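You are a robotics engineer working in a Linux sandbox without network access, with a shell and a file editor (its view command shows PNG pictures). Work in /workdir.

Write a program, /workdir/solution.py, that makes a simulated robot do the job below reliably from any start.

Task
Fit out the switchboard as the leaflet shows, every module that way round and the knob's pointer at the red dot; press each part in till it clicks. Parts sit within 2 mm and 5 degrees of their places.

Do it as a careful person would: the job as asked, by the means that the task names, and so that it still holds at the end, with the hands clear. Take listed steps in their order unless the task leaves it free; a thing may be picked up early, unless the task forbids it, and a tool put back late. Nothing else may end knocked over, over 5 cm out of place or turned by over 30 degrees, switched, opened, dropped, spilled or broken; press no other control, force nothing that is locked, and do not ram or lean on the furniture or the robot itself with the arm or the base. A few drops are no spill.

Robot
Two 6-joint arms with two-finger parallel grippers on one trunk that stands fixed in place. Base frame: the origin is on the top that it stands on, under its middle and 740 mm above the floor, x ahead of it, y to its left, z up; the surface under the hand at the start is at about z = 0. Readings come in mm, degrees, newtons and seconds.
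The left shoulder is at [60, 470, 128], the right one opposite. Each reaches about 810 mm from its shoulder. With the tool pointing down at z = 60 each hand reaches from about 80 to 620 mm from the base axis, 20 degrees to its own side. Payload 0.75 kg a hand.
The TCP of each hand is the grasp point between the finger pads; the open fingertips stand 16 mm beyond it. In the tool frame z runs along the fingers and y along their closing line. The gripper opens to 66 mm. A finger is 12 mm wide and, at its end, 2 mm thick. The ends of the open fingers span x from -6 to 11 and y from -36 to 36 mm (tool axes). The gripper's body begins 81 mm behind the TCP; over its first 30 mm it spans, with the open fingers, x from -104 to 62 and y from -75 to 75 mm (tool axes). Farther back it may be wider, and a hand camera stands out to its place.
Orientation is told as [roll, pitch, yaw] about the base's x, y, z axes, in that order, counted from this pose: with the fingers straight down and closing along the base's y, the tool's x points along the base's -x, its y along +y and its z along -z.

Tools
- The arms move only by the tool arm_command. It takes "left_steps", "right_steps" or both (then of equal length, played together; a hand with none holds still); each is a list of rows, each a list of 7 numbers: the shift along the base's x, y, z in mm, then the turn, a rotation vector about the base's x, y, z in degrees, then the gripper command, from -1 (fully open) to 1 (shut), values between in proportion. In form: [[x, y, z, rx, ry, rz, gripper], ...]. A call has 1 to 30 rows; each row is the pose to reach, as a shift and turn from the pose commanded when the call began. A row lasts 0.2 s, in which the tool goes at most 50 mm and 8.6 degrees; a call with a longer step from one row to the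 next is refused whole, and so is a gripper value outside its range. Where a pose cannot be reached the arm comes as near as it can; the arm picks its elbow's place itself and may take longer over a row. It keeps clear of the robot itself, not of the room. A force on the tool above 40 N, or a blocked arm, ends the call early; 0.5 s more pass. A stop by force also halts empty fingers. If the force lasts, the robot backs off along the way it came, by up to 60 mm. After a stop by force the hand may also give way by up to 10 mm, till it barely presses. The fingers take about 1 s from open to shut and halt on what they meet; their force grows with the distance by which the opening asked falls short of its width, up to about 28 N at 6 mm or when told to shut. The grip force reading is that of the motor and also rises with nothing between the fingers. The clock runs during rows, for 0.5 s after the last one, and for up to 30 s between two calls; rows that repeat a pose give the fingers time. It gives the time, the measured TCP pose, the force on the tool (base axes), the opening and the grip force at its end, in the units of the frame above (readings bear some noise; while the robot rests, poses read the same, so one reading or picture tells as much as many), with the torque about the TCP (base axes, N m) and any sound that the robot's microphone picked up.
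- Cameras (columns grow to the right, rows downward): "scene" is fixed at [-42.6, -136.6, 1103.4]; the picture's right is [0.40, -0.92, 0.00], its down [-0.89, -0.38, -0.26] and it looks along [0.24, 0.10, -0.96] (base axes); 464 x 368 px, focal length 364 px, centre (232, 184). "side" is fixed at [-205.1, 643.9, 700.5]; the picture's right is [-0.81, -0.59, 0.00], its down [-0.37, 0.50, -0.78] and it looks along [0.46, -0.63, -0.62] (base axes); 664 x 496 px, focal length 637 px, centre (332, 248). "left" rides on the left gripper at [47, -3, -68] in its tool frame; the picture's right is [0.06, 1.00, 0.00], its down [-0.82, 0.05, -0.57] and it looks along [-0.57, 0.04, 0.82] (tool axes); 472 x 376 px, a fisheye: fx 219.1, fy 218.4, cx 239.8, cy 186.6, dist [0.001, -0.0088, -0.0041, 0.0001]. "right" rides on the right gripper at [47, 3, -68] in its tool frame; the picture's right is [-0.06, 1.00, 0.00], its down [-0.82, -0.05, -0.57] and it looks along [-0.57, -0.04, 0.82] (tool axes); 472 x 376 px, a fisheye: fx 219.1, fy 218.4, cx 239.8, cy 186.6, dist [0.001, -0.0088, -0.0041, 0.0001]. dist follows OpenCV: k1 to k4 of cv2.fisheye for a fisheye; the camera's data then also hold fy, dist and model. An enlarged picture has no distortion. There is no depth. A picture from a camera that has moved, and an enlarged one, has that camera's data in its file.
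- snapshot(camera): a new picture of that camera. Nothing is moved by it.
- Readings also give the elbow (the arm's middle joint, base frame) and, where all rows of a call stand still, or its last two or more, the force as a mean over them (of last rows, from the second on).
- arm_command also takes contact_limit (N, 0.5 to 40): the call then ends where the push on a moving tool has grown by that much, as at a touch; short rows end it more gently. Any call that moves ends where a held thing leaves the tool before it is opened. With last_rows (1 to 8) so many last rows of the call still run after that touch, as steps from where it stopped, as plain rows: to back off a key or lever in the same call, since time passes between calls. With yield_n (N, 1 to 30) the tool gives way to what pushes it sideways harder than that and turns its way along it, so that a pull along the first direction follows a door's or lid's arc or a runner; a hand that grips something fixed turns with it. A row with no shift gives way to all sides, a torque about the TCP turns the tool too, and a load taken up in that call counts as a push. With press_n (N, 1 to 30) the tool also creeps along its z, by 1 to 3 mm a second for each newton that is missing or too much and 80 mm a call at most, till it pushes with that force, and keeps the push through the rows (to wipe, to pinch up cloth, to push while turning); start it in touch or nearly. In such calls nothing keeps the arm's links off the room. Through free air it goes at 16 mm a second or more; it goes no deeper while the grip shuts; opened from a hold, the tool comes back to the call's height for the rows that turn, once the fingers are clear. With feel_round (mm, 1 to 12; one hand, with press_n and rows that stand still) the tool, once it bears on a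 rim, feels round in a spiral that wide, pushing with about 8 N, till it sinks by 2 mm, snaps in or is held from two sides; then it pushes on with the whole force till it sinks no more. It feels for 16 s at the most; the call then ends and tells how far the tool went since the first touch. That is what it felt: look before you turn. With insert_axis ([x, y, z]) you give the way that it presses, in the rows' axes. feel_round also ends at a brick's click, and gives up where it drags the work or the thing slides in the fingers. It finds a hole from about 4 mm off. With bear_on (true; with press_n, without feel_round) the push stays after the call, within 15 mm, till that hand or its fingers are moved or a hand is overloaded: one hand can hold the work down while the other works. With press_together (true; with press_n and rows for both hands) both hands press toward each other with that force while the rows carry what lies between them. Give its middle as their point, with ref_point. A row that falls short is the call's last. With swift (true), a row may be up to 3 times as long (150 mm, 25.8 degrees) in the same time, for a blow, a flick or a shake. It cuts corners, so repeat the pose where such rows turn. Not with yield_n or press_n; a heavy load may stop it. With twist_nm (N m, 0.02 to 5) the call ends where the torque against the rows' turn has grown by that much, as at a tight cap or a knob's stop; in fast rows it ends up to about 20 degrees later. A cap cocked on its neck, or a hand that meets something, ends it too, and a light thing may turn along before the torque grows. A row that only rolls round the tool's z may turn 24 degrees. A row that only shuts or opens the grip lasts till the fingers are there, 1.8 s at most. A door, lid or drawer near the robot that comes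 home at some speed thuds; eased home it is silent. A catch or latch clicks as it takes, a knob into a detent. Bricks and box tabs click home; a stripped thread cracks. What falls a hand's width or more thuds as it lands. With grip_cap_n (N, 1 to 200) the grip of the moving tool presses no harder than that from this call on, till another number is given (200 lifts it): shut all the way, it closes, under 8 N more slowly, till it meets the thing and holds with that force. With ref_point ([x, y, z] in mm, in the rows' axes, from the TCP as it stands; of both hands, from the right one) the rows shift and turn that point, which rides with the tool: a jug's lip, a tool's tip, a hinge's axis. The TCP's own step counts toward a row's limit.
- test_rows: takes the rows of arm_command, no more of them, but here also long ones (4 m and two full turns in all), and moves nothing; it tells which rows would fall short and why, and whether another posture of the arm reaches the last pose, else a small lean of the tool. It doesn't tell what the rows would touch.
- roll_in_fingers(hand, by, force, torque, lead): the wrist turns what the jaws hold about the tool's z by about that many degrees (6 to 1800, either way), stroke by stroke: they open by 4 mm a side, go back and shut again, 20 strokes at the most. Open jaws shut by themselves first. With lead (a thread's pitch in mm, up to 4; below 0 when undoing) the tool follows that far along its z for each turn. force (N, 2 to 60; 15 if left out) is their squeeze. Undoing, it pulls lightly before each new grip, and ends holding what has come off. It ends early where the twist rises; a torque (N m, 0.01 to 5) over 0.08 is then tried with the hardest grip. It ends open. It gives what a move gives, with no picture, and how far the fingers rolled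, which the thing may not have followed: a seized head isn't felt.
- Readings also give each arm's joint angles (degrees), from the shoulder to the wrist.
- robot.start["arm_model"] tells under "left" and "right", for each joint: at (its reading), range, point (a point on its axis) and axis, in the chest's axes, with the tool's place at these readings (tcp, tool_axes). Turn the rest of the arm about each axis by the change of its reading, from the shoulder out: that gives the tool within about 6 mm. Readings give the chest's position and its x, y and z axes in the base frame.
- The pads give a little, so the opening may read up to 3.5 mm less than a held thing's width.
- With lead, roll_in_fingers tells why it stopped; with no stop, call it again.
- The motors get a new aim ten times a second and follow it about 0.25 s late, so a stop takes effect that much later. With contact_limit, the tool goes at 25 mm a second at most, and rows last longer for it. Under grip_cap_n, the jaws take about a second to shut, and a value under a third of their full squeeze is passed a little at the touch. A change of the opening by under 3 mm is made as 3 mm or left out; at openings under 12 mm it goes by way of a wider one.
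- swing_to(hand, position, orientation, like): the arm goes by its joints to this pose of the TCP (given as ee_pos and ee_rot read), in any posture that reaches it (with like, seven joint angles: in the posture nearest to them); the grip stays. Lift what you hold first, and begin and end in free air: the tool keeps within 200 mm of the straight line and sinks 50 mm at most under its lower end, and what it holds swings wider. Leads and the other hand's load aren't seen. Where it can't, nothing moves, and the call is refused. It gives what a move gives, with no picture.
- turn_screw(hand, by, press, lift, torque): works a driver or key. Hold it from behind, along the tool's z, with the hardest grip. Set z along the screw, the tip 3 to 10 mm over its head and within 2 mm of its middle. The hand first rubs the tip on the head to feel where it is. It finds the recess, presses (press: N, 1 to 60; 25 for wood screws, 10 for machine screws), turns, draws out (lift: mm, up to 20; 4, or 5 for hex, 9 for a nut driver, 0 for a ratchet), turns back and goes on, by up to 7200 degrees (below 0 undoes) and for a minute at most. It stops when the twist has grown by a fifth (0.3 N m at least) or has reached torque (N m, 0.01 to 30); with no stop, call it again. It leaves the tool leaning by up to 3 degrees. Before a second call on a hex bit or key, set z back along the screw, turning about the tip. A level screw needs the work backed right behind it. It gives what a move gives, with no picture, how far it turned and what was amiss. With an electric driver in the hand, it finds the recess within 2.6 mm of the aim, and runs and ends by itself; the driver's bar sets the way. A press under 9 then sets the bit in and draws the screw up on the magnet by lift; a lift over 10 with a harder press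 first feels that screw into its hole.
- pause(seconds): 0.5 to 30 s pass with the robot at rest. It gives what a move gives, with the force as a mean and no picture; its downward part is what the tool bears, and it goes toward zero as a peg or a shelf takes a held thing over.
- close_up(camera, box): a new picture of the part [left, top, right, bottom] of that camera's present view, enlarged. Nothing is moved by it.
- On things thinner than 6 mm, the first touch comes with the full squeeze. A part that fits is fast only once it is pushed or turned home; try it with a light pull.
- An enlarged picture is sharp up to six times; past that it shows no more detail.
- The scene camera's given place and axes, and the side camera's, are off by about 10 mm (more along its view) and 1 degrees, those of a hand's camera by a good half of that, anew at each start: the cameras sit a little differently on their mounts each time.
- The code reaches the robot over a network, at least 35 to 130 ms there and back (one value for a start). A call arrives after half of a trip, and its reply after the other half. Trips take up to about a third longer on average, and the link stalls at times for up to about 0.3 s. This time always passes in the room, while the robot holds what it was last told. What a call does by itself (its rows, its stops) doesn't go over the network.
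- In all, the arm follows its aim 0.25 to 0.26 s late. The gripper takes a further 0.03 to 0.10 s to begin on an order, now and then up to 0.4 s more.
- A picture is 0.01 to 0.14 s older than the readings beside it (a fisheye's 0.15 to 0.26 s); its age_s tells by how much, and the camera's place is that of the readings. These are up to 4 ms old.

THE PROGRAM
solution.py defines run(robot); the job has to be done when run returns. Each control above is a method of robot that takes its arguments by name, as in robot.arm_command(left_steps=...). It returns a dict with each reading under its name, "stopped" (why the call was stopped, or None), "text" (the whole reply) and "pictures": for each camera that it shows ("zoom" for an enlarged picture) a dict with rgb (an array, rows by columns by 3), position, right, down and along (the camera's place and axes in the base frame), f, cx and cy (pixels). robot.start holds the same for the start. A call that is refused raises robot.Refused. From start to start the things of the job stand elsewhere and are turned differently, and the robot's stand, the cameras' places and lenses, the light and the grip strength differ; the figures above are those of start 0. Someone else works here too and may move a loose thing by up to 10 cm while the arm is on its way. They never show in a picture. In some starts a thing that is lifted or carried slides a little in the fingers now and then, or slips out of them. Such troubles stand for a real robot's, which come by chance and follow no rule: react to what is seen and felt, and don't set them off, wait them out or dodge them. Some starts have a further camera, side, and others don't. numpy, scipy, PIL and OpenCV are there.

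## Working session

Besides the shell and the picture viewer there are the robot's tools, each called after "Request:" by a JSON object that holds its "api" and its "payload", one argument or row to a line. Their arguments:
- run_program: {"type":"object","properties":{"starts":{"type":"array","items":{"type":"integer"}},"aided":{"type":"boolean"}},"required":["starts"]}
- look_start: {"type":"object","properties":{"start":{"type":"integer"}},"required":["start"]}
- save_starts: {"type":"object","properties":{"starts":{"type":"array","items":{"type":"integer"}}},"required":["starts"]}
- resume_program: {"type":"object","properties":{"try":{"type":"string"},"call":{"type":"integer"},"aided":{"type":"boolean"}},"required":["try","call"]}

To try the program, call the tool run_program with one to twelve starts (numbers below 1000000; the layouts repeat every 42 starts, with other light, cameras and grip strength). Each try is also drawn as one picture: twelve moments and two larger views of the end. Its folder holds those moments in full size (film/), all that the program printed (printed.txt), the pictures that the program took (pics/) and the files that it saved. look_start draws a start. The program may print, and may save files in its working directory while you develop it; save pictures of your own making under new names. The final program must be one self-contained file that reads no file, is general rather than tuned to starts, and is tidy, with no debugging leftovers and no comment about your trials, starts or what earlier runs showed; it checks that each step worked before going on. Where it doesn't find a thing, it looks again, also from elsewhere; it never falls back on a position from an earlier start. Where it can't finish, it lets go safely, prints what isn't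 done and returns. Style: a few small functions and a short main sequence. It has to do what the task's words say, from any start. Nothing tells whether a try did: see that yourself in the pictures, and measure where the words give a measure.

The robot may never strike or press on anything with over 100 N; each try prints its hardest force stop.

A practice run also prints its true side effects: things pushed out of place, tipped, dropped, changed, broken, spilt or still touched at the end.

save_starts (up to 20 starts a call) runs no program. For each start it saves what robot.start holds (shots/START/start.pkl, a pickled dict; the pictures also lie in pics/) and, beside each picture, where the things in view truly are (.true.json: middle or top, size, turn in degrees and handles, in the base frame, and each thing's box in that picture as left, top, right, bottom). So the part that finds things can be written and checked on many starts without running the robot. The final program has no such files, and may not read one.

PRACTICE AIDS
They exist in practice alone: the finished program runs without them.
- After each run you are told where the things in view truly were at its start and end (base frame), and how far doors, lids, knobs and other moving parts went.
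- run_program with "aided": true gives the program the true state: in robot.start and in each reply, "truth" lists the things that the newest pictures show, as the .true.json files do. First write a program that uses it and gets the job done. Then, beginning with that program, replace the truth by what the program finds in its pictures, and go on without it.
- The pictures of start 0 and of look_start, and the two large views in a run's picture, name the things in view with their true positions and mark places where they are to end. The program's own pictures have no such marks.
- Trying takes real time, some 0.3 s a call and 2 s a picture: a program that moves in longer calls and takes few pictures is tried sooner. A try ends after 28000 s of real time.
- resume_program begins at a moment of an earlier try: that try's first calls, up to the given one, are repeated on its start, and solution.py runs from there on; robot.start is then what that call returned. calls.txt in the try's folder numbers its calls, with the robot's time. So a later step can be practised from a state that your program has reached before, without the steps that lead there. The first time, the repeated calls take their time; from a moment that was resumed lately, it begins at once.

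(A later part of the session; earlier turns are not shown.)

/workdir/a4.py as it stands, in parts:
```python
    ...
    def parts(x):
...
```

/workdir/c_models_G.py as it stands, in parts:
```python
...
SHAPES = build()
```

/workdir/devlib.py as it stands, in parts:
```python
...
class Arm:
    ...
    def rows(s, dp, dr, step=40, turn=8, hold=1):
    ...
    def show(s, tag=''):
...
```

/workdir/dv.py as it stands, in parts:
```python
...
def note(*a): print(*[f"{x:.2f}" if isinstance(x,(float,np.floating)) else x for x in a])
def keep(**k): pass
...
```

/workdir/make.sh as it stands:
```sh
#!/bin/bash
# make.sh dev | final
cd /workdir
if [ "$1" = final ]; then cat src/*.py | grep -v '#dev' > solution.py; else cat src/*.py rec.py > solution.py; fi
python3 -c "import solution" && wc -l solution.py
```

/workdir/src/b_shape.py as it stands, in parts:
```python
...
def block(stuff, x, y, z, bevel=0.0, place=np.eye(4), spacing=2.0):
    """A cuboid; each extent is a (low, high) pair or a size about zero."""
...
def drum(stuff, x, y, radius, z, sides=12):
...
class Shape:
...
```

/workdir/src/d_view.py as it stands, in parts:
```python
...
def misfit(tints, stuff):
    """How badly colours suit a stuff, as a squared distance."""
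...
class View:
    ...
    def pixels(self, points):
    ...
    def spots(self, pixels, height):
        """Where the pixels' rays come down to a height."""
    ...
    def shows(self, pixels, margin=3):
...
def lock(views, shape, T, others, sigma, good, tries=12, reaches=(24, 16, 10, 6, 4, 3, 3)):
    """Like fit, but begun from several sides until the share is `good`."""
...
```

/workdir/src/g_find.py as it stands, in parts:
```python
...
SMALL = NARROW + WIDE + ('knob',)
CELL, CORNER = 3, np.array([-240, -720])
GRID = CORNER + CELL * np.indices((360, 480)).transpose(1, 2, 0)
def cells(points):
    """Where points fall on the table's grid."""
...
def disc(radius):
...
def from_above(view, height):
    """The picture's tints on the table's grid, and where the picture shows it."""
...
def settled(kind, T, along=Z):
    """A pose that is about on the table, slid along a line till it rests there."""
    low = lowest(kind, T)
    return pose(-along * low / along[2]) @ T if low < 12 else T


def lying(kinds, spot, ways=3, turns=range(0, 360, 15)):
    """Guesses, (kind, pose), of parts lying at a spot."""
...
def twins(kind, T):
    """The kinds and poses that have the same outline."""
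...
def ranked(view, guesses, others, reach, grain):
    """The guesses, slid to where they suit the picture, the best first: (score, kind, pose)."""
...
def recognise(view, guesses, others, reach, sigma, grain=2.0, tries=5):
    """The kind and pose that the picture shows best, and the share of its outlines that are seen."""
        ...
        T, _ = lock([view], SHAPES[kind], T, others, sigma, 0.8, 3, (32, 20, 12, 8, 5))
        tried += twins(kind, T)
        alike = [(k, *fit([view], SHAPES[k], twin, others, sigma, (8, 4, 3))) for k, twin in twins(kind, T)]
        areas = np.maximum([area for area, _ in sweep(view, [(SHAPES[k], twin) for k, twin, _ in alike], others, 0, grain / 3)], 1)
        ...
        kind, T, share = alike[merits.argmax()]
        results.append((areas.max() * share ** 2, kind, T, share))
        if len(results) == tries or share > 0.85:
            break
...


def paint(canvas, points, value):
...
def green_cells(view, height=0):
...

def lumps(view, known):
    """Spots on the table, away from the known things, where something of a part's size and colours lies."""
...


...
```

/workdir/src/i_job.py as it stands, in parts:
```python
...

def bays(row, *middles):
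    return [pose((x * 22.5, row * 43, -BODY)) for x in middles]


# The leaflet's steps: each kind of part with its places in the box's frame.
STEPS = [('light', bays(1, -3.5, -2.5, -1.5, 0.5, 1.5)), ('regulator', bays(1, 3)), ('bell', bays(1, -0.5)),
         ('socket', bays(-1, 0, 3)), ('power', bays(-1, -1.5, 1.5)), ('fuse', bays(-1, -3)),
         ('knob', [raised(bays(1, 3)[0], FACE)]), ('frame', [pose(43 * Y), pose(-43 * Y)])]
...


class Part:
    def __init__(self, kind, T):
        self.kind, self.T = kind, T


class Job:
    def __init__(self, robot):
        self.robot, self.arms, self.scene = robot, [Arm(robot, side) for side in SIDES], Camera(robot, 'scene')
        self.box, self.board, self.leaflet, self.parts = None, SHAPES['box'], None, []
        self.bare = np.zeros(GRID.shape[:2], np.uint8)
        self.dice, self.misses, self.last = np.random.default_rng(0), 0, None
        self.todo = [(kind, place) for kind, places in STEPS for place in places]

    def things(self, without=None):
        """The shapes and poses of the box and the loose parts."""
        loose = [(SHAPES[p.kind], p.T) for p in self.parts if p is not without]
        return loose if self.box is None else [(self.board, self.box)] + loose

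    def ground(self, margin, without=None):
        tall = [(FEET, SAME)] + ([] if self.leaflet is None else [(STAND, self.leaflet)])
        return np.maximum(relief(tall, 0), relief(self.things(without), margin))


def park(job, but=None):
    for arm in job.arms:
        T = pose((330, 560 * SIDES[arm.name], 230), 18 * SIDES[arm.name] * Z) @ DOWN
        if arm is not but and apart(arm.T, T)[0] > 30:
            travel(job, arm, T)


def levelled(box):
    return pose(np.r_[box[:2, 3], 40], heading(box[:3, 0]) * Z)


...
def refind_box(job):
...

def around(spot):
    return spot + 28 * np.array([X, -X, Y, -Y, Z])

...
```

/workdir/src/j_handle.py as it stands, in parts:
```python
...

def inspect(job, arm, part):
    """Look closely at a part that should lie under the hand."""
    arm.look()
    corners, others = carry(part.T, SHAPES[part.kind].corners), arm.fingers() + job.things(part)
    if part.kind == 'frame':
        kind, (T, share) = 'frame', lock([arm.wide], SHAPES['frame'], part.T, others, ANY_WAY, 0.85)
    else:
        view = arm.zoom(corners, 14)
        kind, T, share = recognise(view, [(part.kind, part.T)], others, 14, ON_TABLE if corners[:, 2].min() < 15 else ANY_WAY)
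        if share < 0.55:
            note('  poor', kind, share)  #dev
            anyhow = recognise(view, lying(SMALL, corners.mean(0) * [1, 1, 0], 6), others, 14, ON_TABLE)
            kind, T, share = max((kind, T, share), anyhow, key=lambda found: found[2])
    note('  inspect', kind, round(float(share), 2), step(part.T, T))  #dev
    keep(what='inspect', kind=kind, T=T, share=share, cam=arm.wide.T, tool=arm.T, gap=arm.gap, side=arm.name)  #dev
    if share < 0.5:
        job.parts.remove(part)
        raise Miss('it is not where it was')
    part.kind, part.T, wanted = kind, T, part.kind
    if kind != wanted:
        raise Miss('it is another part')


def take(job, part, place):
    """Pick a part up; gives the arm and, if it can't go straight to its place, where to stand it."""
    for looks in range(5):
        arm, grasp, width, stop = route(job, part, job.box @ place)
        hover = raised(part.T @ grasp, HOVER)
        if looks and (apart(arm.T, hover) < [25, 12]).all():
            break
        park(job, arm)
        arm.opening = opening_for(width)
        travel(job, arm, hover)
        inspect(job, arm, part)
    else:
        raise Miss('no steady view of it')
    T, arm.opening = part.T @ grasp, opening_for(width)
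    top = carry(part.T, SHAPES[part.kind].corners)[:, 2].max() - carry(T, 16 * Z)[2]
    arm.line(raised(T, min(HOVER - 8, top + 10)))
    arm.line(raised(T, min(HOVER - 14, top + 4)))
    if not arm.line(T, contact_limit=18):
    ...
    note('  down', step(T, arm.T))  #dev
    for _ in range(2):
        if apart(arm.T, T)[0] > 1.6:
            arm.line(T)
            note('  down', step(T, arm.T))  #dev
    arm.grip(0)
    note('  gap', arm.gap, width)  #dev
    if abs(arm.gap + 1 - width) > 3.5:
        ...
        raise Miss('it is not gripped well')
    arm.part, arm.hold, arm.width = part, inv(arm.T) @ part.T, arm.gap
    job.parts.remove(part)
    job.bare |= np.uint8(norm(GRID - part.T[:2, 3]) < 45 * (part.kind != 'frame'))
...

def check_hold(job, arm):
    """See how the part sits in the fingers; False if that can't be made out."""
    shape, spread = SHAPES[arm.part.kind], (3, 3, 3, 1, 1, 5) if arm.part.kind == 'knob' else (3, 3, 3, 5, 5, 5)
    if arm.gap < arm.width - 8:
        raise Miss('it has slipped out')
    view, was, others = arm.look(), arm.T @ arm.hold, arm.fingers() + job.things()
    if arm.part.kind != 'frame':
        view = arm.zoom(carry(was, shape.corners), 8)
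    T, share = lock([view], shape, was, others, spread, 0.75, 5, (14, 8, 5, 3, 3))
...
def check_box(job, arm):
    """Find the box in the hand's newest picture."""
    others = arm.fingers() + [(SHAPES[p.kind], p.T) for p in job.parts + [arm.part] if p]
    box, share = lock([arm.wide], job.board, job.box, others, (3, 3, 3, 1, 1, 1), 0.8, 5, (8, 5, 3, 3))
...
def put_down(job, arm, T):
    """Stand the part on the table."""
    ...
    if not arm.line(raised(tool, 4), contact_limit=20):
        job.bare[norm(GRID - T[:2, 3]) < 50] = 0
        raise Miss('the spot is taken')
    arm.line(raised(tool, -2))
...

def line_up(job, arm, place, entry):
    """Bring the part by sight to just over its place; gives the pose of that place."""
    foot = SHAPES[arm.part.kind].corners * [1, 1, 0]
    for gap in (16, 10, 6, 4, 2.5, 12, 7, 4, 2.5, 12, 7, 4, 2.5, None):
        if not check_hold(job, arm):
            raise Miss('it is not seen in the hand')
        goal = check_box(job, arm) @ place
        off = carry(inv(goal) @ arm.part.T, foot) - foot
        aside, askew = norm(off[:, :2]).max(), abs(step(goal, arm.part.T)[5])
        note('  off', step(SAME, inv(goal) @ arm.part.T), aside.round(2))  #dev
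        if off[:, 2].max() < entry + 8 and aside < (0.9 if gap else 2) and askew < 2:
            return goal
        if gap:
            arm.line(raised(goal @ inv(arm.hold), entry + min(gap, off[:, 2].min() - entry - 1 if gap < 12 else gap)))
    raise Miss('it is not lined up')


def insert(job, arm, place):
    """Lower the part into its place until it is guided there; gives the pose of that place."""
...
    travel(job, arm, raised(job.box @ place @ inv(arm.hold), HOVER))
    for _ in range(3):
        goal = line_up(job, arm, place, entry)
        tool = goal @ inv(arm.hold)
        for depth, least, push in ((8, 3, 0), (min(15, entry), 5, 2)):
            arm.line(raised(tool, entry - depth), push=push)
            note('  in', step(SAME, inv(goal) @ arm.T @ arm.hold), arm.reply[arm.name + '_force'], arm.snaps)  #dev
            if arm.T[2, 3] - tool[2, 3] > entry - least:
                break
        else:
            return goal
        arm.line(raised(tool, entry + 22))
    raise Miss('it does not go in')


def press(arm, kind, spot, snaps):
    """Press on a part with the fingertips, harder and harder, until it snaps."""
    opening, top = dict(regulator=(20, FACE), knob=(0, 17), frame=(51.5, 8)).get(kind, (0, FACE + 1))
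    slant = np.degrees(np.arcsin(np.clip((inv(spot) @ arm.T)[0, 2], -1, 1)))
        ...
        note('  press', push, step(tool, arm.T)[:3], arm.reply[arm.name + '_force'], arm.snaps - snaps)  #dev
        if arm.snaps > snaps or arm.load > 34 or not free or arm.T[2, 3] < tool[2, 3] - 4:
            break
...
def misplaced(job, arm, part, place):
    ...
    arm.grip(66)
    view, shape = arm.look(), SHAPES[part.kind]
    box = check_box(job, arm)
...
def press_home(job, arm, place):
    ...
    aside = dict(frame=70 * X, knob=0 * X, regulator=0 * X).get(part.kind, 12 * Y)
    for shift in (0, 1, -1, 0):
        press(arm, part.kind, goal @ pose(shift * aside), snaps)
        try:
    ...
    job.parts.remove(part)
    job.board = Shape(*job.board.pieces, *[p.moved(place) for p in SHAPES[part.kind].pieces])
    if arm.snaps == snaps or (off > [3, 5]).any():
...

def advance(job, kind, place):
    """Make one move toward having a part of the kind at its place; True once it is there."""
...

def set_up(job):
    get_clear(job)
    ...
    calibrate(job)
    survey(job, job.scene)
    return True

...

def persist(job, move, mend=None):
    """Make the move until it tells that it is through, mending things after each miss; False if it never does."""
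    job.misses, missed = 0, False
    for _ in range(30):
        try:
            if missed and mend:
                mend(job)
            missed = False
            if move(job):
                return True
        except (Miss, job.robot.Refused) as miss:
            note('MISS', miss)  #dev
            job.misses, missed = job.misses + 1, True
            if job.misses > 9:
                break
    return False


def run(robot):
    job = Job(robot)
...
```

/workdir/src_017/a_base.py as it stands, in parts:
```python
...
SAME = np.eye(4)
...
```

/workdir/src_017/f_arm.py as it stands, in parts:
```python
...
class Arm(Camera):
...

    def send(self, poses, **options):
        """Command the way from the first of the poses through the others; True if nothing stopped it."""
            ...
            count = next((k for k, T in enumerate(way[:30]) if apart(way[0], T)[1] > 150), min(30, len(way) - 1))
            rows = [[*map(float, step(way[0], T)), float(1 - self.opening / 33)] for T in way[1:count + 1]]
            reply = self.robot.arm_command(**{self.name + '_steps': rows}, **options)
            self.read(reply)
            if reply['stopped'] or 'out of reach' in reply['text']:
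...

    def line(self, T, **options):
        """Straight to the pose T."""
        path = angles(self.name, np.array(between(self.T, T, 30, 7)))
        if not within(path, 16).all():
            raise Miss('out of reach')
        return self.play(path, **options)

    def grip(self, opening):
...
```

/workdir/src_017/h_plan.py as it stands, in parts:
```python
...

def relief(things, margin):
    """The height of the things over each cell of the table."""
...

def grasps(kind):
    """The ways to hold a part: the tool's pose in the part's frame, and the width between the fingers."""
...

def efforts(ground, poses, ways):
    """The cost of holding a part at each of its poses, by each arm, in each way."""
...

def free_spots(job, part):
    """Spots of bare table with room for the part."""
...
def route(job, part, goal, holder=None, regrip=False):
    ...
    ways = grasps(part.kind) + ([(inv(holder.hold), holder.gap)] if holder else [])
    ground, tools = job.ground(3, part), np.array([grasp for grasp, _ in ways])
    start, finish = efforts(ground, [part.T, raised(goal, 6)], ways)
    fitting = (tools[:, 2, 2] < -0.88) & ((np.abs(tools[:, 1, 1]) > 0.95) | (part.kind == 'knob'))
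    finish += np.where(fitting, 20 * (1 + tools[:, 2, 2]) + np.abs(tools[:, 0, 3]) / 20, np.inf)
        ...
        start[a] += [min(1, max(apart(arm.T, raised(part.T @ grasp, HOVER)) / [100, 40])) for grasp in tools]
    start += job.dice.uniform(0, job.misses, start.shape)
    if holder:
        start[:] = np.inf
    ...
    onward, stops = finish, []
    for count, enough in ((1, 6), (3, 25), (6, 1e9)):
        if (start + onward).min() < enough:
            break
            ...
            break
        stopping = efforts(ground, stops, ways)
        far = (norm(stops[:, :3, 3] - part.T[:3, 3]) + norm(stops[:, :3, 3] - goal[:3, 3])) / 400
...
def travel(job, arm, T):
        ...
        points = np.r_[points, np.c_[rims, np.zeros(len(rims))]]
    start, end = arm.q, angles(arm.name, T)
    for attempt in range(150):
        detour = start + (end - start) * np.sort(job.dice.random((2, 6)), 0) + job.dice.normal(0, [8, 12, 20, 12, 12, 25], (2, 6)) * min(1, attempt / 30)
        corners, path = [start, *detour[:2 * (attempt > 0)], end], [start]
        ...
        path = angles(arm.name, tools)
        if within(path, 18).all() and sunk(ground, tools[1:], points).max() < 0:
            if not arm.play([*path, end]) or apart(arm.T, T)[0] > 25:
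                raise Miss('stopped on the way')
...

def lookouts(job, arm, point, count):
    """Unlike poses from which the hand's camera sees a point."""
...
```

```bash
cd /workdir; python3 - <<'EOF'
p='src/f_arm.py'; s=open(p).read()
s=s.replace('''    def send(self, poses, **options):''','''    def rows(self, way):
        return {self.name + '_steps': [[*map(float, step(way[0], T)), float(1 - self.opening / 33)] for T in way[1:]]}

    def reaches(self, path):
        """Whether the robot would follow a path of joint angles."""
        some = np.array(path)[np.linspace(0, len(path) - 1, min(30, len(path))).astype(int)] - self.offsets
        way = [tool_at(self.name, q) for q in (self.aimed, *[self.aim(q, 0) for q in some])]
        return 'every row is in reach' in self.robot.test_rows(**self.rows(way))['text']

    def send(self, poses, **options):''')
s=s.replace('''            rows = [[*map(float, step(way[0], T)), float(1 - self.opening / 33)] for T in way[1:count + 1]]
            reply = self.robot.arm_command(**{self.name + '_steps': rows}, **options)
''','''            reply = self.robot.arm_command(**self.rows(way[:count + 1]), **options)
''')
s=s.replace('''    def line(self, T, **options):
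        """Straight to the pose T."""
        path = angles(self.name, np.array(between(self.T, T, 30, 7)))
        if not within(path, 16).all():
            raise Miss('out of reach')
        return self.play(path, **options)
''','''    def straight(self, T):
        """The joints' path of a straight move to the pose T."""
        path = angles(self.name, np.array(between(self.T, T, 30, 7)))
        if not within(path, 16).all():
            raise Miss('out of reach')
        return path

    def line(self, T, **options):
        return self.play(self.straight(T), **options)

    def lift(self, height):
        self.send([SAME, pose(height * Z)])
        self.aimed = self.aim(self.readings, 0)
''')
open(p,'w').write(s)

p='src/g_find.py'; s=open(p).read()
s=s.replace("        tried += twins(kind, T)\n","        tried += [(k, twin) for k, twin in twins(kind, T) if k == 'knob' or abs(twin[:3, 0] @ T[:3, 0]) > 0.9]\n")
s=s.replace("        results.append((areas.max() * share ** 2, kind, T, share))\n","        share *= min(1, 2 * areas.max() / SHAPES[kind].radius ** 2)\n        results.append((areas.max() * share ** 2, kind, T, share))\n")
a=s.index("def lumps("); b=s.index("RESTS = ")
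s=s[:a]+'''def lumps(view, known, taken, least):
    """Spots where something of a part's size lies, off the known things and the taken cells; bright ones first."""
    (tints, seen), green = from_above(view, 15), green_cells(view, 15)
    table, taken = np.zeros_like(green), np.uint8(taken)
    paint(table, GRID[green > 0], 1)
    for shape, T in known:
        for piece in shape.pieces:
            paint(taken, view.spots(view.pixels(carry(T, piece.corners)), 15), 1)
    solid = cv2.morphologyEx(table & np.uint8(seen) & ~green & ~cv2.dilate(taken, disc(6)), cv2.MORPH_OPEN, disc(6))
    solid &= ~cv2.morphologyEx(solid, cv2.MORPH_OPEN, disc(39))
    bright = np.isin(np.argmin([misfit(tints, stuff) for stuff in range(UPRIGHT)], 0), (WHITE, GREY, RED, BLUE))
    amount = cv2.GaussianBlur(np.float32(solid) * (0.2 + bright), (0, 0), 10 / CELL)
    peaks = (amount > least) & (amount == cv2.dilate(amount, disc(18))) & (cv2.blur(np.float32(green), (31, 31)) > 0.2)
    return [np.r_[spot, 0] for spot in GRID[peaks][np.argsort(-amount[peaks])]]


'''+s[b:]
s=s.replace('''    return pose(-along * low / along[2]) @ T if low < 12 else T
''','''    return pose(-along * low / along[2]) @ T if low < (0 if kind == 'frame' else 12) else T
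''')
open(p,'w').write(s)

p='src/h_plan.py'; s=open(p).read()
a=s.index("FEET ="); b=s.index("LEANS =")
s=s[:a]+'''MARGINS, CROWDING = (3, 6, 12, 21), (np.inf, 3, 1.2, 0.4)  # the cost of passing things by less than each margin
FEET = Shape(drum(BLACK, 0, 0, 57, (0, 58)), *[piece for y in (470, -470) for piece in (
    drum(BLACK, 60, y, 110, (0, 60), 24), drum(BLACK, 60, y, 60, (0, 120)), drum(BLACK, 60, y, 44, (0, 230)),
    block(BLACK, (-140, 60), (y - 60, y + 60), (0, 102)))])
STAND = Shape(*[block(WHITE, (0.577 * z - 17, 180), 430, (0, z)) for z in range(20, 281, 20)])
'''+s[b:]
a=s.index("def relief("); b=s.index("def grasps(")
s=s[:a]+'''def relief(things):
    """The height of the things over each cell of the table."""
    ground = np.zeros(GRID.shape[:2], np.float32)
    for corners in sorted((carry(T, p.corners) for shape, T in things for p in shape.pieces), key=lambda c: c[:, 2].max()):
        paint(ground, corners, corners[:, 2].max())
    return ground


def hand_points(opening):
    """Points on the hand, in the tool's frame, each with the clearance that it needs."""
    fingers = [(x * (5.5 + 0.28 * back), s * (opening / 2 + y * (2 + 0.28 * back)), 16 - back, 0.5 + back / 8)
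               for back in (0, 8, 16, 25, 35, 46, 58, 70) for x in np.linspace(-1, 1, 3 + back // 20)
               for y in (0, 1) for s in (-1, 1)]
    rail, motor = (-24, 18, 75, -81, -105), (-107, -35, 20, -100, -130)
    camera, wrist = (30, 59, 12, -58, -95), (-27, 27, 27, -150, -210)
    body = [(x, y, z, 8) for low, high, wide, *ends in (rail, motor, camera, wrist) for z in ends
            for x in np.linspace(low, high, (high - low) // 20 + 1) for y in np.linspace(-wide, wide, wide // 10 + 1)]
    return np.array(fingers + body, np.float32)


def sunk(ground, tools, points):
    """How far the hand is too low at each tool pose; infinitely so where it meets the camera's leaning mast."""
    depths = []
    for some in np.array_split(np.float32(tools), len(tools) // 1000 + 1):
        at = points[:, :3] @ some[:, :3, :3].swapaxes(1, 2) + some[:, None, :3, 3]
        mast = np.hypot(at[..., 0] - 13 + 0.43 * np.maximum(at[..., 2] - 77, 0), at[..., 1]).min(1)
        depths.append(np.where(mast < 34, np.inf, (ground[(..., *cells(at))] + points[:, 3] - at[..., 2]).max(-1)))
    return np.concatenate(depths, -1)


'''+s[b:]
a=s.index("def efforts("); b=s.index("def free_spots(")
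s=s[:a]+'''def efforts(job, grounds, poses, ways):
    """The cost of holding a part at each of its poses, by each arm, in each way."""
    tools = np.array(poses)[:, None] @ np.array([grasp for grasp, _ in ways])
    widths = np.array([width for _, width in ways])
    cost = np.full((len(poses), 2, len(ways)), np.inf)
    for width in set(widths):
        n, g = np.nonzero((widths == width) & (tools[..., 2, 2] < -0.63) & (np.abs(tools[..., 2, 1]) < 0.5))
        if len(n):
            strains = np.stack([strain(side, tools[n, g]) for side in SIDES], 1)
            n, g, strains = (a[np.isfinite(strains.min(1))] for a in (n, g, strains))
            some = tools[n, g]
            extra = np.where(sunk(grounds, some, hand_points(opening_for(width))).T < 0, 0, CROWDING[:len(grounds)]).sum(1)
            free = np.isfinite(extra)
            extra[free] += np.where(sunk(grounds[0], raised(some[free], HOVER + 10), hand_points(66)) < 0, 0, np.inf)
            extra += (lean(-some[:, :3, 2].T) / 30) ** 2 + (some[:, 2, 1] / 0.25) ** 2
            for T in job.failed:
                extra += 6 * ((norm(some[:, :2, 3] - T[:2, 3]) < 12) & ((some[:, :3, :3] * T[:3, :3]).sum((1, 2)) > 2.9))
            cost[n, :, g] = strains + extra[:, None]
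    return cost


'''+s[b:]
s=s.replace('''    ground, tools = job.ground(3, part), np.array([grasp for grasp, _ in ways])
    start, finish = efforts(ground, [part.T, raised(goal, 6)], ways)
''','''    grounds, tools = np.array([job.ground(margin, part) for margin in MARGINS]), np.array([grasp for grasp, _ in ways])
    start = efforts(job, grounds, [settled(part.kind, part.T)], ways)[0]
    finish = efforts(job, grounds[:1], [raised(goal, 6)], ways)[0]
''')
s=s.replace("    start += job.dice.uniform(0, job.misses, start.shape)\n","")
s=s.replace("stopping = efforts(ground, stops, ways)","stopping = efforts(job, grounds[:3], stops, ways)")
s=s.replace("for count, enough in ((1, 6), (3, 25), (6, 1e9)):\n        if (start + onward).min() < enough:","for count, enough in ((1, 6), (3, 25), (6, 1e9)):\n        if (start + onward).min() < start.min() + enough:")
s=s.replace('''    start, end = arm.q, angles(arm.name, T)
''','''    start, end, job.goal, refusals = arm.q, angles(arm.name, T), T, 0
''')
s=s.replace('''        if within(path, 18).all() and sunk(ground, tools[1:], points).max() < 0:
            if not arm.play''','''        if within(path[1:], 18).all() and sunk(ground, tools[1:], points).max() < 0:
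            if refusals < 25 and not arm.reaches([*path, end]):
                refusals += 1
                note('   refused way', arm.name, attempt)  #dev
                continue
            if not arm.play''')
s=s.replace("* min(1, attempt / 30)","* min(1, attempt / 30 + refusals / 6)")
open(p,'w').write(s)
EOF
```

```text
(no output)
```

```bash
cd /workdir; python3 - <<'EOF'
p='src/h_plan.py'; s=open(p).read()
s=s.replace("((1, 6), (3, 25), (6, 1e9)):\n        if (start + onward).min() < start.min() + enough:","((1, 5), (3, 23), (6, 1e9)):\n        if (start + onward).min() <= start.min() + enough:")
s=s.replace('''def lookouts(job, arm, point, count):''','''def park(job, but=None):
    for arm in job.arms:
        T = pose((330, 560 * SIDES[arm.name], 230), 18 * SIDES[arm.name] * Z) @ DOWN
        if arm is not but and apart(arm.T, T)[0] > 30:
            travel(job, arm, T)


def lookouts(job, arm, point, count):''')
s=s.rstrip('\n')+'''


def visit(job, spot):
    """Take a picture of a spot with a hand; gives that arm, or None if neither gets there."""
    for arm in sorted(job.arms, key=lambda arm: norm(shoulder(arm.name) - spot)):
        for T in lookouts(job, arm, spot, 1):
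            park(job, arm)
            arm.opening = 66
            travel(job, arm, T)
            arm.look()
            return arm


'''
open(p,'w').write(s)

p='src/i_job.py'; s=open(p).read()
a=s.index("def bays("); b=s.index("def levelled(")
s=s[:a]+'''def bays(row, *middles):
    return [pose((x * PITCH, row * ROW, -BODY)) for x in middles]


# The leaflet's steps: each kind of part with its places in the box's frame.
STEPS = [('light', bays(1, -3.5, -2.5, -1.5, 0.5, 1.5)), ('regulator', bays(1, 3)), ('bell', bays(1, -0.5)),
         ('socket', bays(-1, 0, 3)), ('power', bays(-1, -1.5, 1.5)), ('fuse', bays(-1, -3)),
         ('knob', [raised(bays(1, 3)[0], FACE)]), ('frame', [pose(ROW * Y), pose(-ROW * Y)])]
ON_TABLE, ANY_WAY = (8, 8, 4, 2, 2, 8), (6, 6, 6, 8, 8, 8)


class Part:
    """A loose part; it is `sure` once a hand's camera has had a close look at it."""

    def __init__(self, kind, T, sure=False):
        self.kind, self.T, self.sure, self.tries = kind, T, sure, 0

    @property
    def shape(self):
        return SHAPES[self.kind]

    @property
    def middle(self):
        return carry(self.T, self.shape.middle)


class Job:
    def __init__(self, robot):
        self.robot, self.arms, self.scene = robot, [Arm(robot, side) for side in SIDES], Camera(robot, 'scene')
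        self.todo = [(kind, place) for kind, places in STEPS for place in places]
        self.box, self.board, self.leaflet = None, SHAPES['box'], None  # the board is the box with what is fitted
        self.parts, self.last = [], None  # the loose parts, and the one that was put down last
        self.bare, self.empty = np.zeros(GRID.shape[:2], np.uint8), []  # free cells; spots that proved to hold no part
        self.goal, self.failed = SAME, []  # the tool pose now aimed at, and those at which something went wrong
        self.dice = np.random.default_rng(0)

    def things(self, without=None):
        """The shapes and poses of the box and the loose parts."""
        loose = [(p.shape, p.T) for p in self.parts if p is not without]
        return loose if self.box is None else [(self.board, self.box)] + loose

    def in_view(self, without=None):
        """The shapes and poses of all known things that a picture may show."""
        hands = [finger for arm in self.arms for finger in arm.fingers()]
        held = [(arm.part.shape, arm.T @ arm.hold) for arm in self.arms if arm.part not in (None, without)]
        return self.things(without) + hands + held + ([] if self.leaflet is None else [(SHAPES['leaflet'], self.leaflet)])

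    def ground(self, margin, without=None):
        tall = [(FEET, SAME)] + ([] if self.leaflet is None else [(STAND, self.leaflet)])
        return cv2.dilate(relief(tall + self.things(without)), disc(margin))

    def spare(self, kind):
        """How many more parts of a kind are known than are needed."""
        known = self.parts + [arm.part for arm in self.arms if arm.part]
        return sum(p.kind == kind for p in known) - sum(k == kind for k, _ in self.todo)

    def forget(self, part):
        self.parts.remove(part)
        self.empty.append(part.middle)


'''+s[b:]
s=s.replace("pose(np.r_[box[:2, 3], 40], heading","pose(np.r_[box[:2, 3], DECK], heading")
a=s.index("def around(")
s=s[:a]+'''def identify(job, arm, part):
    """The kind, pose and share that the hand's newest picture gives for what lies at a part's place."""
    others = job.in_view(part)
    if part.kind == 'frame':
        return 'frame', *lock([arm.wide], part.shape, part.T, others, ANY_WAY, 0.85)
    view = arm.zoom(carry(part.T, part.shape.corners), 14)
    floor = relief([(job.board, job.box)])[cells(part.middle)]
    sigma = ANY_WAY if floor else ON_TABLE
    found = recognise(view, [(part.kind, part.T)], others, 14, sigma)
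    if found[2] < 0.72:
        note('  poor', found[0], found[2])  #dev
        anyhow = recognise(view, lying(SMALL, np.r_[part.middle[:2], floor], 6), others, 14, sigma)
        found = anyhow if anyhow[2] > found[2] + 0.05 else found
    return found


def add_lumps(job, camera, centre, radius, least=0.25):
    """Strike off the parts that a camera's newest picture shows to be gone, and add new ones that lie in a circle."""
    view, close = camera.wide, camera is not job.scene
    green = green_cells(view)
    job.bare = green | job.bare * close
    job.parts = [p for p in job.parts if green[cells(carry(p.T, p.shape.rims[:, :3]))].mean() < 0.7]
    taken = (norm(GRID - centre[:2]) > radius) | (norm(GRID) < 45)
    for spot in lumps(view, job.in_view(), taken, least):
        zoom = camera.zoom(spot + 28 * np.array([X, -X, Y, -Y, Z]), 22)
        kind, T, share = recognise(zoom, lying(SMALL, spot, 6 if close or job.failed else 3), job.in_view(), 22, ON_TABLE)
        part = Part(kind, settled(kind, T, view.T[:3, 3] - spot), close)
        doubted = close or any(norm(part.middle - other) < 25 for other in job.empty)
        note('  lump', camera.name, spot[:2], kind, part.middle.round(), round(lean(T[:3, 2])), round(heading(T[:3, 1])), round(float(share), 2))  #dev
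        if share > (0.68 if doubted else 0.4) and all(norm(p.middle - part.middle) > 20 for p in job.parts):
            job.parts.append(part)


def survey(job):
    """Bring the list of loose parts up to date with what the scene camera shows."""
    view = job.scene.look()
    for side in (300, -300):
        guesses = lying(['frame'], (330, side, 6), 1, range(0, 180, 5))
        score, kind, T = ranked(view, guesses, job.in_view(), 400, 3)[0]
        if score > 400:
            zoom = job.scene.zoom(carry(T, SHAPES[kind].corners), 15)
            T, share = lock([zoom], SHAPES[kind], T, job.in_view(), (8, 8, 3, 3, 3, 4), 0.7, 4)
            note('  frame', round(score), T[:3, 3], round(float(share), 2))  #dev
            job.parts += [Part(kind, T)] * int(share > 0.35)
    add_lumps(job, job.scene, np.zeros(3), 1000)
    for kind in sorted({kind for kind, _ in job.todo if job.spare(kind) < 0 and job.failed}):
        zoom = job.scene.zoom(carry(job.box, job.board.corners), 30)
        kind, T, share = recognise(zoom, lying([kind], job.box[:3, 3] + 4 * Z, 6), job.in_view(), 130, ANY_WAY)
        note('  on box', kind, T[:3, 3].round(), round(lean(T[:3, 2])), round(float(share), 2))  #dev
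        job.parts += [Part(kind, T)] * int(share > 0.4 and all(norm(T[:3, 3] - spot) > 25 for spot in job.empty))


def look_round(job, arm, spot, radius, without=None, least=0.25):
    """Check the parts about a spot in the hand's newest picture."""
    for part in job.parts:
        near = norm((part.middle - spot)[:2]) < radius + part.shape.radius
        if near and part is not without and arm.wide.shows(arm.wide.pixels(part.middle), 25):
            if not part.sure or fit([arm.wide], part.shape, part.T, job.in_view(part), ON_TABLE, (6, 4, 3))[1] < 0.6:
                kind, T, share = identify(job, arm, part)
                note('  beside', part.kind, kind, round(float(share), 2), step(part.T, T))  #dev
                if share > 0.68:
                    part.kind, part.T, part.sure = kind, settled(kind, T), True
    add_lumps(job, arm, spot, radius + 50, least)


def search(job, kind):
    """Look for a part of a kind: by the scene camera, then by the hands where that can't see or may be wrong."""
    park(job)
    survey(job)
    unknown = (job.bare == 0) & (job.ground(15) == 0) & (np.abs(GRID - [235, 0]) < [325, 560]).all(-1)
    doubts = [p for p in job.parts if not p.sure]
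    spots = [p.middle for p in doubts if job.spare(p.kind) > 0]
    for _ in range(12):
        spots.append(np.r_[GRID.reshape(-1, 2)[cv2.GaussianBlur(np.float32(unknown), (0, 0), 40 / CELL).argmax()], 0])
        unknown[norm(GRID - spots[-1][:2]) < 110] = False
    for spot in spots + [p.middle for p in doubts]:
        if any(p.kind == kind for p in job.parts):
            return
        note('  search', kind, spot.round())  #dev
        arm = visit(job, spot)
        if arm:
            look_round(job, arm, spot, 120, least=0.12)
    if not any(p.kind == kind for p in job.parts):
        job.parts, job.empty = [], []
        raise Miss('not found')


'''
s=s.replace("    survey(job, job.scene)","    survey(job)")
open(p,'w').write(s)

p='src/j_handle.py'; s=open(p).read()
a=s.index("def inspect("); b=s.index("    top = carry(part.T")
s=s[:a]+'''def inspect(job, arm, part):
    """Make sure of a part and its neighbours in the hand's newest picture."""
    kind, T, share = identify(job, arm, part)
    note('  inspect', kind, round(float(share), 2), step(part.T, T))  #dev
    keep(what='inspect', kind=kind, T=T, share=share, cam=arm.wide.T, tool=arm.T, gap=arm.gap, side=arm.name)  #dev
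    if share < 0.55:
        job.forget(part)
        raise Miss('it is not where it was')
    part.kind, part.T, part.sure, wanted = kind, T, True, part.kind
    look_round(job, arm, part.middle, 60, part)
    if kind != wanted or part not in job.parts:
        raise Miss('it is another part')


def approach(job, part, place):
    """Hover over a part so that it can be taken; gives the first move of its route."""
    looker = None
    for _ in range(8):
        try:
            arm, grasp, width, stop = route(job, part, job.box @ place)
        except Miss:
            looker = None if looker else visit(job, part.middle)
            if not looker:
                raise
        else:
            T, arm.opening = part.T @ grasp, opening_for(width)
            if arm is looker and (apart(arm.T, raised(T, HOVER)) < [25, 12]).all():
                if arm.reaches(arm.straight(T)):
                    return arm, grasp, width, stop
                note('   refused grasp')  #dev
                job.failed.append(T)
                continue
            park(job, arm)
            travel(job, arm, raised(T, HOVER))
            arm.look()
            looker = arm
        inspect(job, looker, part)
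    raise Miss('no way to take it')


def take(job, part, place):
    """Pick a part up; gives the arm and, if it can't go straight to its place, where to stand it."""
    part.tries += 1
    arm, grasp, width, stop = approach(job, part, place)
    T = job.goal = part.T @ grasp
'''+s[b:]
s=s.replace('''    top = carry(part.T, SHAPES[part.kind].corners)[:, 2].max() - carry(T, 16 * Z)[2]
''','''    top = carry(part.T, part.shape.corners)[:, 2].max() - carry(T, 16 * Z)[2]
''')
s=s.replace('''    for _ in range(2):
        if apart(arm.T, T)[0] > 1.6:
            arm.line(T)
            note('  down', step(T, arm.T))  #dev
    arm.grip(0)
''','''    if 1.6 < apart(arm.T, T)[0] < 6:
        arm.line(T)
        note('  down', step(T, arm.T))  #dev
    if apart(arm.T, T)[0] > 3:
        raise Miss('the hand does not get down to it')
    arm.grip(0)
''')
s=s.replace('''    arm.part, arm.hold, arm.width = part, inv(arm.T) @ part.T, arm.gap
''','''    arm.part, arm.hold, arm.width, part.tries = part, inv(arm.T) @ part.T, arm.gap, 0
''')
s=s.replace("shape, spread = SHAPES[arm.part.kind], ","shape, spread = arm.part.shape, ")
s=s.replace("arm.look(), arm.T @ arm.hold, arm.fingers() + job.things()","arm.look(), arm.T @ arm.hold, job.in_view(arm.part)")
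s=s.replace('''    check_hold(job, arm)
    tool = T @ inv(arm.hold)
    arm.line(raised(tool, HOVER - 8))
    if not arm.line(raised(tool, 4), contact_limit=20):
''','''    check_hold(job, arm)
    tool = T @ inv(arm.hold)
    look_round(job, arm, T[:3, 3], 50)
    if job.ground(6)[cells(carry(T, arm.part.shape.rims[:, :3]))].any() or not arm.reaches(arm.straight(tool)):
        raise Miss('the spot will not do')
    arm.line(raised(tool, HOVER - 8))
    if not arm.line(raised(tool, 4), contact_limit=20):
''')
s=s.replace('''        job.bare[norm(GRID - T[:2, 3]) < 50] = 0
''','')
a=s.index("def line_up("); b=s.index("def press(")
s=s[:a]+'''def line_up(job, arm, place, entry):
    """Bring the part by sight to just over its place; gives the pose of that place."""
    foot = arm.part.shape.corners * [1, 1, 0]
    for k, gap in enumerate((16, 10, 6, 4, 2.5, *(12, 7, 4, 2.5) * 3)):
        if not check_hold(job, arm):
            raise Miss('it is not seen in the hand')
        goal = check_box(job, arm) @ place
        off = carry(inv(goal) @ arm.part.T, foot) - foot
        aside, askew = norm(off[:, :2]).max(), abs(step(goal, arm.part.T)[5])
        note('  off', step(SAME, inv(goal) @ arm.part.T), aside.round(2))  #dev
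        if off[:, 2].max() < entry + 8 and aside < 0.6 + 0.12 * max(k, 3) and askew < 2:
            return goal
        height = gap if gap >= 12 else min(gap, off[:, 2].min() - entry - 1)
        arm.line(raised(goal @ inv(arm.hold), entry + height))
    raise Miss('it is not lined up')


def insert(job, arm, place):
    """Lower the part into its place until it is guided there; gives the pose of that place."""
    entry = dict(knob=11.4, frame=9.5).get(arm.part.kind, BODY)
    travel(job, arm, raised(job.box @ place @ inv(arm.hold), HOVER))
    for _ in range(3):
        goal = line_up(job, arm, place, entry)
        tool = goal @ inv(arm.hold)
        height = arm.T[2, 3] - tool[2, 3]
        for push in (0, 2, 2):
            arm.line(raised(tool, max(min(height, entry) - 7, entry - 15, 0)), push=push)
            note('  in', step(SAME, inv(goal) @ arm.T @ arm.hold), arm.reply[arm.name + '_force'], arm.snaps)  #dev
            before, height = height, arm.T[2, 3] - tool[2, 3]
            if height < max(entry - 9, 2.5) or height > before - 1.5:
                break
        if height < entry - 5:
            return goal
        arm.line(raised(tool, entry + 22))
    raise Miss('it does not go in')


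'''+s[b:]
s=s.replace("def press(arm, kind, spot, snaps):","def press(arm, kind, spot, snaps, most):").replace("arm.load > 34 or","arm.load > most or")
s=s.replace('''    for shift in (0, 1, -1, 0):
        press(arm, part.kind, goal @ pose(shift * aside), snaps)''','''    for shift, most in ((0, 34), (1, 34), (-1, 34), (0, 45)):
        press(arm, part.kind, goal @ pose(shift * aside), snaps, most)''')
a=s.index("def advance("); b=s.index("def set_up(")
s=s[:a]+'''def choose(job, kind):
    """The part of a kind to take next: any on the box, else the least tried, the last put down, the leftmost."""
    for part in [p for p in job.parts if p.tries > 1 and not p.sure]:
        job.forget(part)
    if not any(p.kind == kind for p in job.parts):
        search(job, kind)
    return min((p for p in job.parts if p.kind == kind),
               key=lambda p: (p.middle[2] < 32, p.tries // 2, p is not job.last, -p.middle[1]))


def advance(job, kind, place):
    """Make one move toward having a part of the kind at its place; True once it is there."""
    arm = next((arm for arm in job.arms if arm.part), None)
    if arm:
        stop = route(job, arm.part, job.box @ place, arm, regrip=not check_hold(job, arm))[3]
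    else:
        arm, stop = take(job, choose(job, kind), place)
    if stop is None:
        press_home(job, arm, place)
    else:
        put_down(job, arm, stop)
    return stop is None


def get_clear(job):
    """Lift the hands out of the work and park them."""
    for arm in job.arms:
        if arm.part:
            arm.grip(0)
        if arm.part and arm.gap < arm.width - 8:
            arm.part = None
            arm.grip(66)
        if arm.T[2, 3] < 120:
            arm.lift(40)
    park(job)


def look_anew(job):
    get_clear(job)
    refind_box(job)
    survey(job)


'''+s[b:]
s=s.replace("    survey(job, job.scene)\n","    survey(job)\n")
a=s.index("def persist("); b=s.index("def run(")
s=s[:a]+'''def persist(job, move, mend=None):
    """Make the move until it tells that it is through, mending things after each miss; False if it never does."""
    job.failed, missed = [], False
    for _ in range(25):
        try:
            if missed and mend:
                mend(job)
            missed = False
            if move(job):
                return True
        except (Miss, job.robot.Refused) as miss:
            note('MISS', miss)  #dev
            job.failed.append(job.goal)
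            missed = True
    return False


'''+s[b:]
s=s.replace("SHAPES[part.kind].pieces])","part.shape.pieces])").replace("view, shape = arm.look(), SHAPES[part.kind]","view, shape = arm.look(), part.shape").replace("[(SHAPES[p.kind], p.T) for p in job.parts + [arm.part] if p]","[(p.shape, p.T) for p in job.parts + [arm.part] if p]")
open(p,'w').write(s)
EOF
./make.sh dev; cat t13.py; cat t17.py; cat t14.py
```

```text
1484 solution.py
from dv import *
ims=[]; out=[]
for s in range(42):
    st=pickle.load(open(f'shots/{s}/start.pkl','rb')); v=View(st['pictures']['scene'])
    th=json.load(open(f'shots/{s}/pics/000_scene.true.json'))['things']
    TB=true_poses([t for t in th if kind_of(t)=='box'][0])[0]
    t0=time.time()
    sc,k,B=ranked(v,lying(['box'],(290,-30,0),1,range(0,180,8)),[],220,6)[0]
    B,sh=fit([v],SHAPES['box'],B,[],(10,10,20,1,1,5),(6,4,3))
    d=step(TB,B); d[5]=(d[5]+90)%180-90
    known=[(SHAPES['box'],B)]
    sl,k,Lf=ranked(v,[('leaflet',pose((540,0,0),a*Z)) for a in range(-24,25,4)],known,180,8)[0]
    Lf,shl=fit([v],SHAPES['leaflet'],Lf,known,(15,15,10,1,2,4),(8,5,3)); known.append((SHAPES['leaflet'],Lf))
    fr=[]
    for y in (300,-300):
        sf,k,F=ranked(v,lying(['frame'],(330,y,8),1,range(0,180,5)),known,360,3)[0]; known.append((SHAPES['frame'],F))
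        fr+=[sf,min(norm(F[:2,3]-d[:2]-t['centre'][:2]) for t in th if kind_of(t)=='frame')]
    sp=np.array(lumps(v,known)); 
    P=np.array([t['centre'] for t in th if kind_of(t) not in('box','frame')])+np.r_[d[:2],0]
    D=norm(P[:,None,:2]-sp[None,:,:2])
    out.append([s,sc/1000,d[5],sl/1000,shl*100,*fr,(D.min(1)>25).sum(),(D.min(0)>25).sum(),time.time()-t0])
    im=draw(v,known)
    for p in v.pixels(sp+15*Z): cv2.circle(im,tuple(p.round().astype(int)),8,(255,0,255))
    for p in v.pixels(P[D.min(1)>25]): cv2.circle(im,tuple(p.round().astype(int)),10,(0,255,255))
    ims.append(im)
np.set_printoptions(linewidth=250); print(np.round(out).astype(int).T[:, :21]); print(np.round(out).astype(int).T[:, 21:])
mont(ims[:12],'v/a.png',4,0.8)
from t14 import *
import dv
note=lambda *a:None; dv.note=note
# can every part be taken at all, lying on either side, other parts still there?
for s in range(int(sys.argv[1]),42,int(sys.argv[2])):
    job=setup(s); out=[]
    for p in job.parts:
        ways=grasps(p.kind); g=job.ground(3,p)
        Ts=[p.T]
        if lean(p.T[:3,2])>45:
            m=carry(p.T,SHAPES[p.kind].middle); Ts.append(pose(m)@turned(Z,180)@pose(-m)@p.T)
        c=efforts(g,Ts,ways)
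        for T,cc in zip(Ts,c):
            if not np.isfinite(cc).any() or cc.min()>3: out.append((p.kind,carry(T,SHAPES[p.kind].middle)[:2].round().tolist(),round(heading(T[:3,2])),float(cc.min().round(1))))
    if out: print(s,out,flush=True)
from dv import *
class Fake:
    def __init__(s,st): s.start=st
def setup(s):
    st=pickle.load(open(f'shots/{s}/start.pkl','rb')); job=Job(Fake(st)); th={}
    for cam in ('scene','side','left','right'):
        for t in json.load(open(f'shots/{s}/pics/000_{cam}.true.json'))['things']: th[(t['name'],tuple(t['centre']))]=t
    for t in th.values():
        if kind_of(t)=='box': job.box=true_poses(t)[0]
        else: job.parts.append(Part(kind_of(t),true_poses(t)[0] if t['tilt']<45 or kind_of(t)=='frame' else pose((*t['centre'][:2],0),t['yaw']*Z)@RESTS[kind_of(t)][1+s%2]))
    v=View(st['pictures']['scene'])
    sl,k,T=ranked(v,[('leaflet',pose((540,0,0),a*Z)) for a in range(-24,25,4)],[],180,8)[0]
    job.leaflet,_=fit([v],SHAPES['leaflet'],T,[],(15,15,1,.1,.1,4),(8,5,3))
    job.bare[(GRID[...,0]>-70)&(GRID[...,0]<700)&(np.abs(GRID[...,1])<600)]=1
    return job
if __name__=='__main__':
  note=lambda *a:None
  import dv; dv.note=note
  for s in range(int(sys.argv[1]),42,int(sys.argv[2])):
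    job=setup(s); out=[]; t0=time.time()
    for arm in job.arms:
        arm.q=angles(arm.name,pose((330,560*SIDES[arm.name],230))@DOWN); arm.T=tool_at(arm.name,arm.q)
        def play(path,arm=arm,**k): arm.q=path[-1]; arm.T=tool_at(arm.name,arm.q); return True
        arm.play=play
    for kind,places in STEPS:
        for place in sorted(places,key=lambda p:-(job.box@p)[1,3]):
            part=max((p for p in job.parts if p.kind==kind),key=lambda p:p.T[1,3]); goal=job.box@place; w=''
            try:
                for k in range(6):
                    arm,g,width,target=route(job,part,goal); w+=arm.name[0]; target=goal if target is None else target
                    park(job,arm); arm.gap=arm.opening=opening_for(width); travel(job,arm,raised(part.T@g,HOVER)); arm.part,arm.hold,arm.gap=part,inv(g),width; job.parts.remove(part)
                    try: travel(job,arm,raised(target@g,HOVER))
                    finally: arm.part=None; job.parts.append(part)
                    part.T=target
                    if target is goal: w+=str(int(lean(-g[:3,2]).round())) if lean(-g[:3,2])>1 else ''; break
            except Miss as e: w+='!!!'+kind+':'+str(e)
            out.append(w); job.parts.remove(part); job.board=Shape(*job.board.pieces,*[p.moved(place) for p in SHAPES[kind].pieces])
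    print(s,round(time.time()-t0),' '.join(out),flush=True)
```

```bash
cd /workdir; python3 - <<'EOF'
p='src/i_job.py'; s=open(p).read()
s=s.replace('''    for kind in sorted({kind for kind, _ in job.todo if job.spare(kind) < 0 and job.failed}):
        zoom = job.scene.zoom(carry(job.box, job.board.corners), 30)
        kind, T, share = recognise(zoom, lying([kind], job.box[:3, 3] + 4 * Z, 6), job.in_view(), 130, ANY_WAY)
        note('  on box', kind, T[:3, 3].round(), round(lean(T[:3, 2])), round(float(share), 2))  #dev
        job.parts += [Part(kind, T)] * int(share > 0.4 and all(norm(T[:3, 3] - spot) > 25 for spot in job.empty))
''','''

def survey_box(job, kind):
    """Add a part of the kind if one lies loose on the box."""
    zoom = job.scene.zoom(carry(job.box, job.board.corners), 30)
    _, T, share = recognise(zoom, lying([kind], job.box[:3, 3] + 4 * Z, 6), job.in_view(), 130, ANY_WAY)
    part = Part(kind, T)
    note('  on box', kind, part.middle.round(), round(lean(T[:3, 2])), round(float(share), 2))  #dev
    if share > 0.4 and all(norm(part.middle - spot) > 25 for spot in job.empty + [p.middle for p in job.parts]):
        job.parts.append(part)
''')
open(p,'w').write(s)
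p='src/j_handle.py'; s=open(p).read()
s=s.replace("    refind_box(job)\n    survey(job)\n","    refind_box(job)\n    survey(job)\n    survey_box(job, job.todo[0][0])\n")
open(p,'w').write(s)
s=open('t13.py').read().replace("lumps(v,known)","lumps(v,known,norm(GRID)<45,0.25)"); open('t13.py','w').write(s)
s=open('t14.py').read().replace("arm.play=play","arm.play=play; arm.reaches=lambda p:True"); open('t14.py','w').write(s)
s=open('t17.py').read().replace("g=job.ground(3,p)","g=np.array([job.ground(m,p) for m in MARGINS])").replace("efforts(g,","efforts(job,g,").replace("cc.min()>3","cc.min()>5"); open('t17.py','w').write(s)
EOF
(python3 t13.py > o1.txt 2>&1 & python3 t17.py 0 1 > o2.txt 2>&1; wait); cat o1.txt o2.txt
```

```text
[[   0    1    2    3    4    5    6    7    8    9   10   11   12   13   14   15   16   17   18   19   20]
 [  33   35   36   32   31   28   27   34   35   29   35   33   28   33   31   32   31   31   34   33   36]
 [  -1    1    0   -2    0    0   -1    0    0    0    0    0    0   -1    0    0    0   -1    0    0   -1]
 [  88   69   49   81   61   74   79   77   59   56   77   83   64   83   77   73   70   75   52   66   59]
 [  99   86   83   87   80   92   88   91   72   93   77   86   49   77   84   95   89   80   72   68   87]
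 [1270   77  169    0 1754  870  105  236   58    0  785 1780   97 1784   26  155  104   52   39   32   68]
 [  14  506    3  252    8    2  181  385  289  236    5    3  318    2  304  337  267  445  284  304  296]
 [2094   57  185 1324 2656  829 1927  171 1277  952  175 2148  124  194   39 1292 1766   80   23 1306  358]
 [  12  337  411    5    6    3    1  539    3    4  370    7  303  250  299    0    4  386  318    6  499]
 [   0    0    0    0    0    0    0    1    0    0    0    0    0    0    1    0    0    0    0    0    0]
 [   2    2    2    1    1    2    1    3    2    4    2    1    3    1    5    3    1    1    1    3    0]
 [   1    1    1    1    1    1    1    1    1    1    1    1    1    1    1    1    1    1    1    1    1]]
[[  21   22   23   24   25   26   27   28   29   30   31   32   33   34   35   36   37   38   39   40   41]
 [  33   33   33   36   35   33   36   31   33   34   30   31   32   35   29   31   34   32   32   30   33]
 [   0    1   -2   -1    0    1    0    0    1    0    0    0    0   -1    0    0    1    1    0    0    1]
 [  70   78   70   68   79   65   69   83   74   82   84   62   70   68   78   65   63   61   68   78   70]
 [  71   75   89   76   92   78   82   88   85   74   90   94   90   90   88   84   90   75   72   94   88]
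 [2448   69   67   84  122    0  565  873  101  701  182   16   86  150  115 2302  200   35  181   46   76]
 [   4  254  303  269  415  204    4    5  329    2  426  280  297  297  281    6  644  331  452  324  357]
 [1634   71 1201  291   93  190  568 2207  366 1698   77    1  402  240  138 2662   71  107  696   49   33]
 [  10  283    5    3  537  440    3    9  470    1  502  233   10    3  283    6  299  332  490  315  288]
 [   0    0    0    0    0    1    0    1    1    0    0    0    2    0    0    2    0    0    0    1    0]
 [   1    2    1    2    0    1    1    1    3    2    3    2    1    3    1    2    3    1    4    1    2]
 [   1    1    1    1    1    1    1    1    1    1    1    1    1    1    1    1    1    1    1    1    1]]
```

```bash
cd /workdir; (timeout 500 python3 t14.py 0 9 > o1.txt 2>&1 & timeout 500 python3 t14.py 4 9 > o2.txt 2>&1; wait); cat o1.txt o2.txt; ./make.sh dev
```

```text
0 27 lll lll l7 r rr l14 rr l r ll rr r r7 l7 r
9 30 l lll7 ll7 r7 r lr r7 l r lll rr r14 r l r7
18 42 ll ll7 lll7 rr rr lr rr r7 r ll rrr r r l14 r
27 40 ll ll lll rr rrr l r l r7 lll rr r7 r7 l r
36 70 lll l7 ll7 rrr7 rr7 lr rrr14 l7 r lll rrr r14 r l7 r
4 51 lr7 lr7 llr rrr rr l14 rrr lr7 r lr rr r r14 l7 r
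13 11 lr7 lr7 lr7 r r l r l r ll rr r r l r
22 27 ll7 l7 lr7 r r lr rr r r lr rrr r r l7 r
31 24 lr llr lr r rr l7 rr l14 r7 lr14 rr r r l14 r7
40 24 lll ll ll rl rl7 l7 rl l r7 l rl rl r21 l r7
1490 solution.py
```

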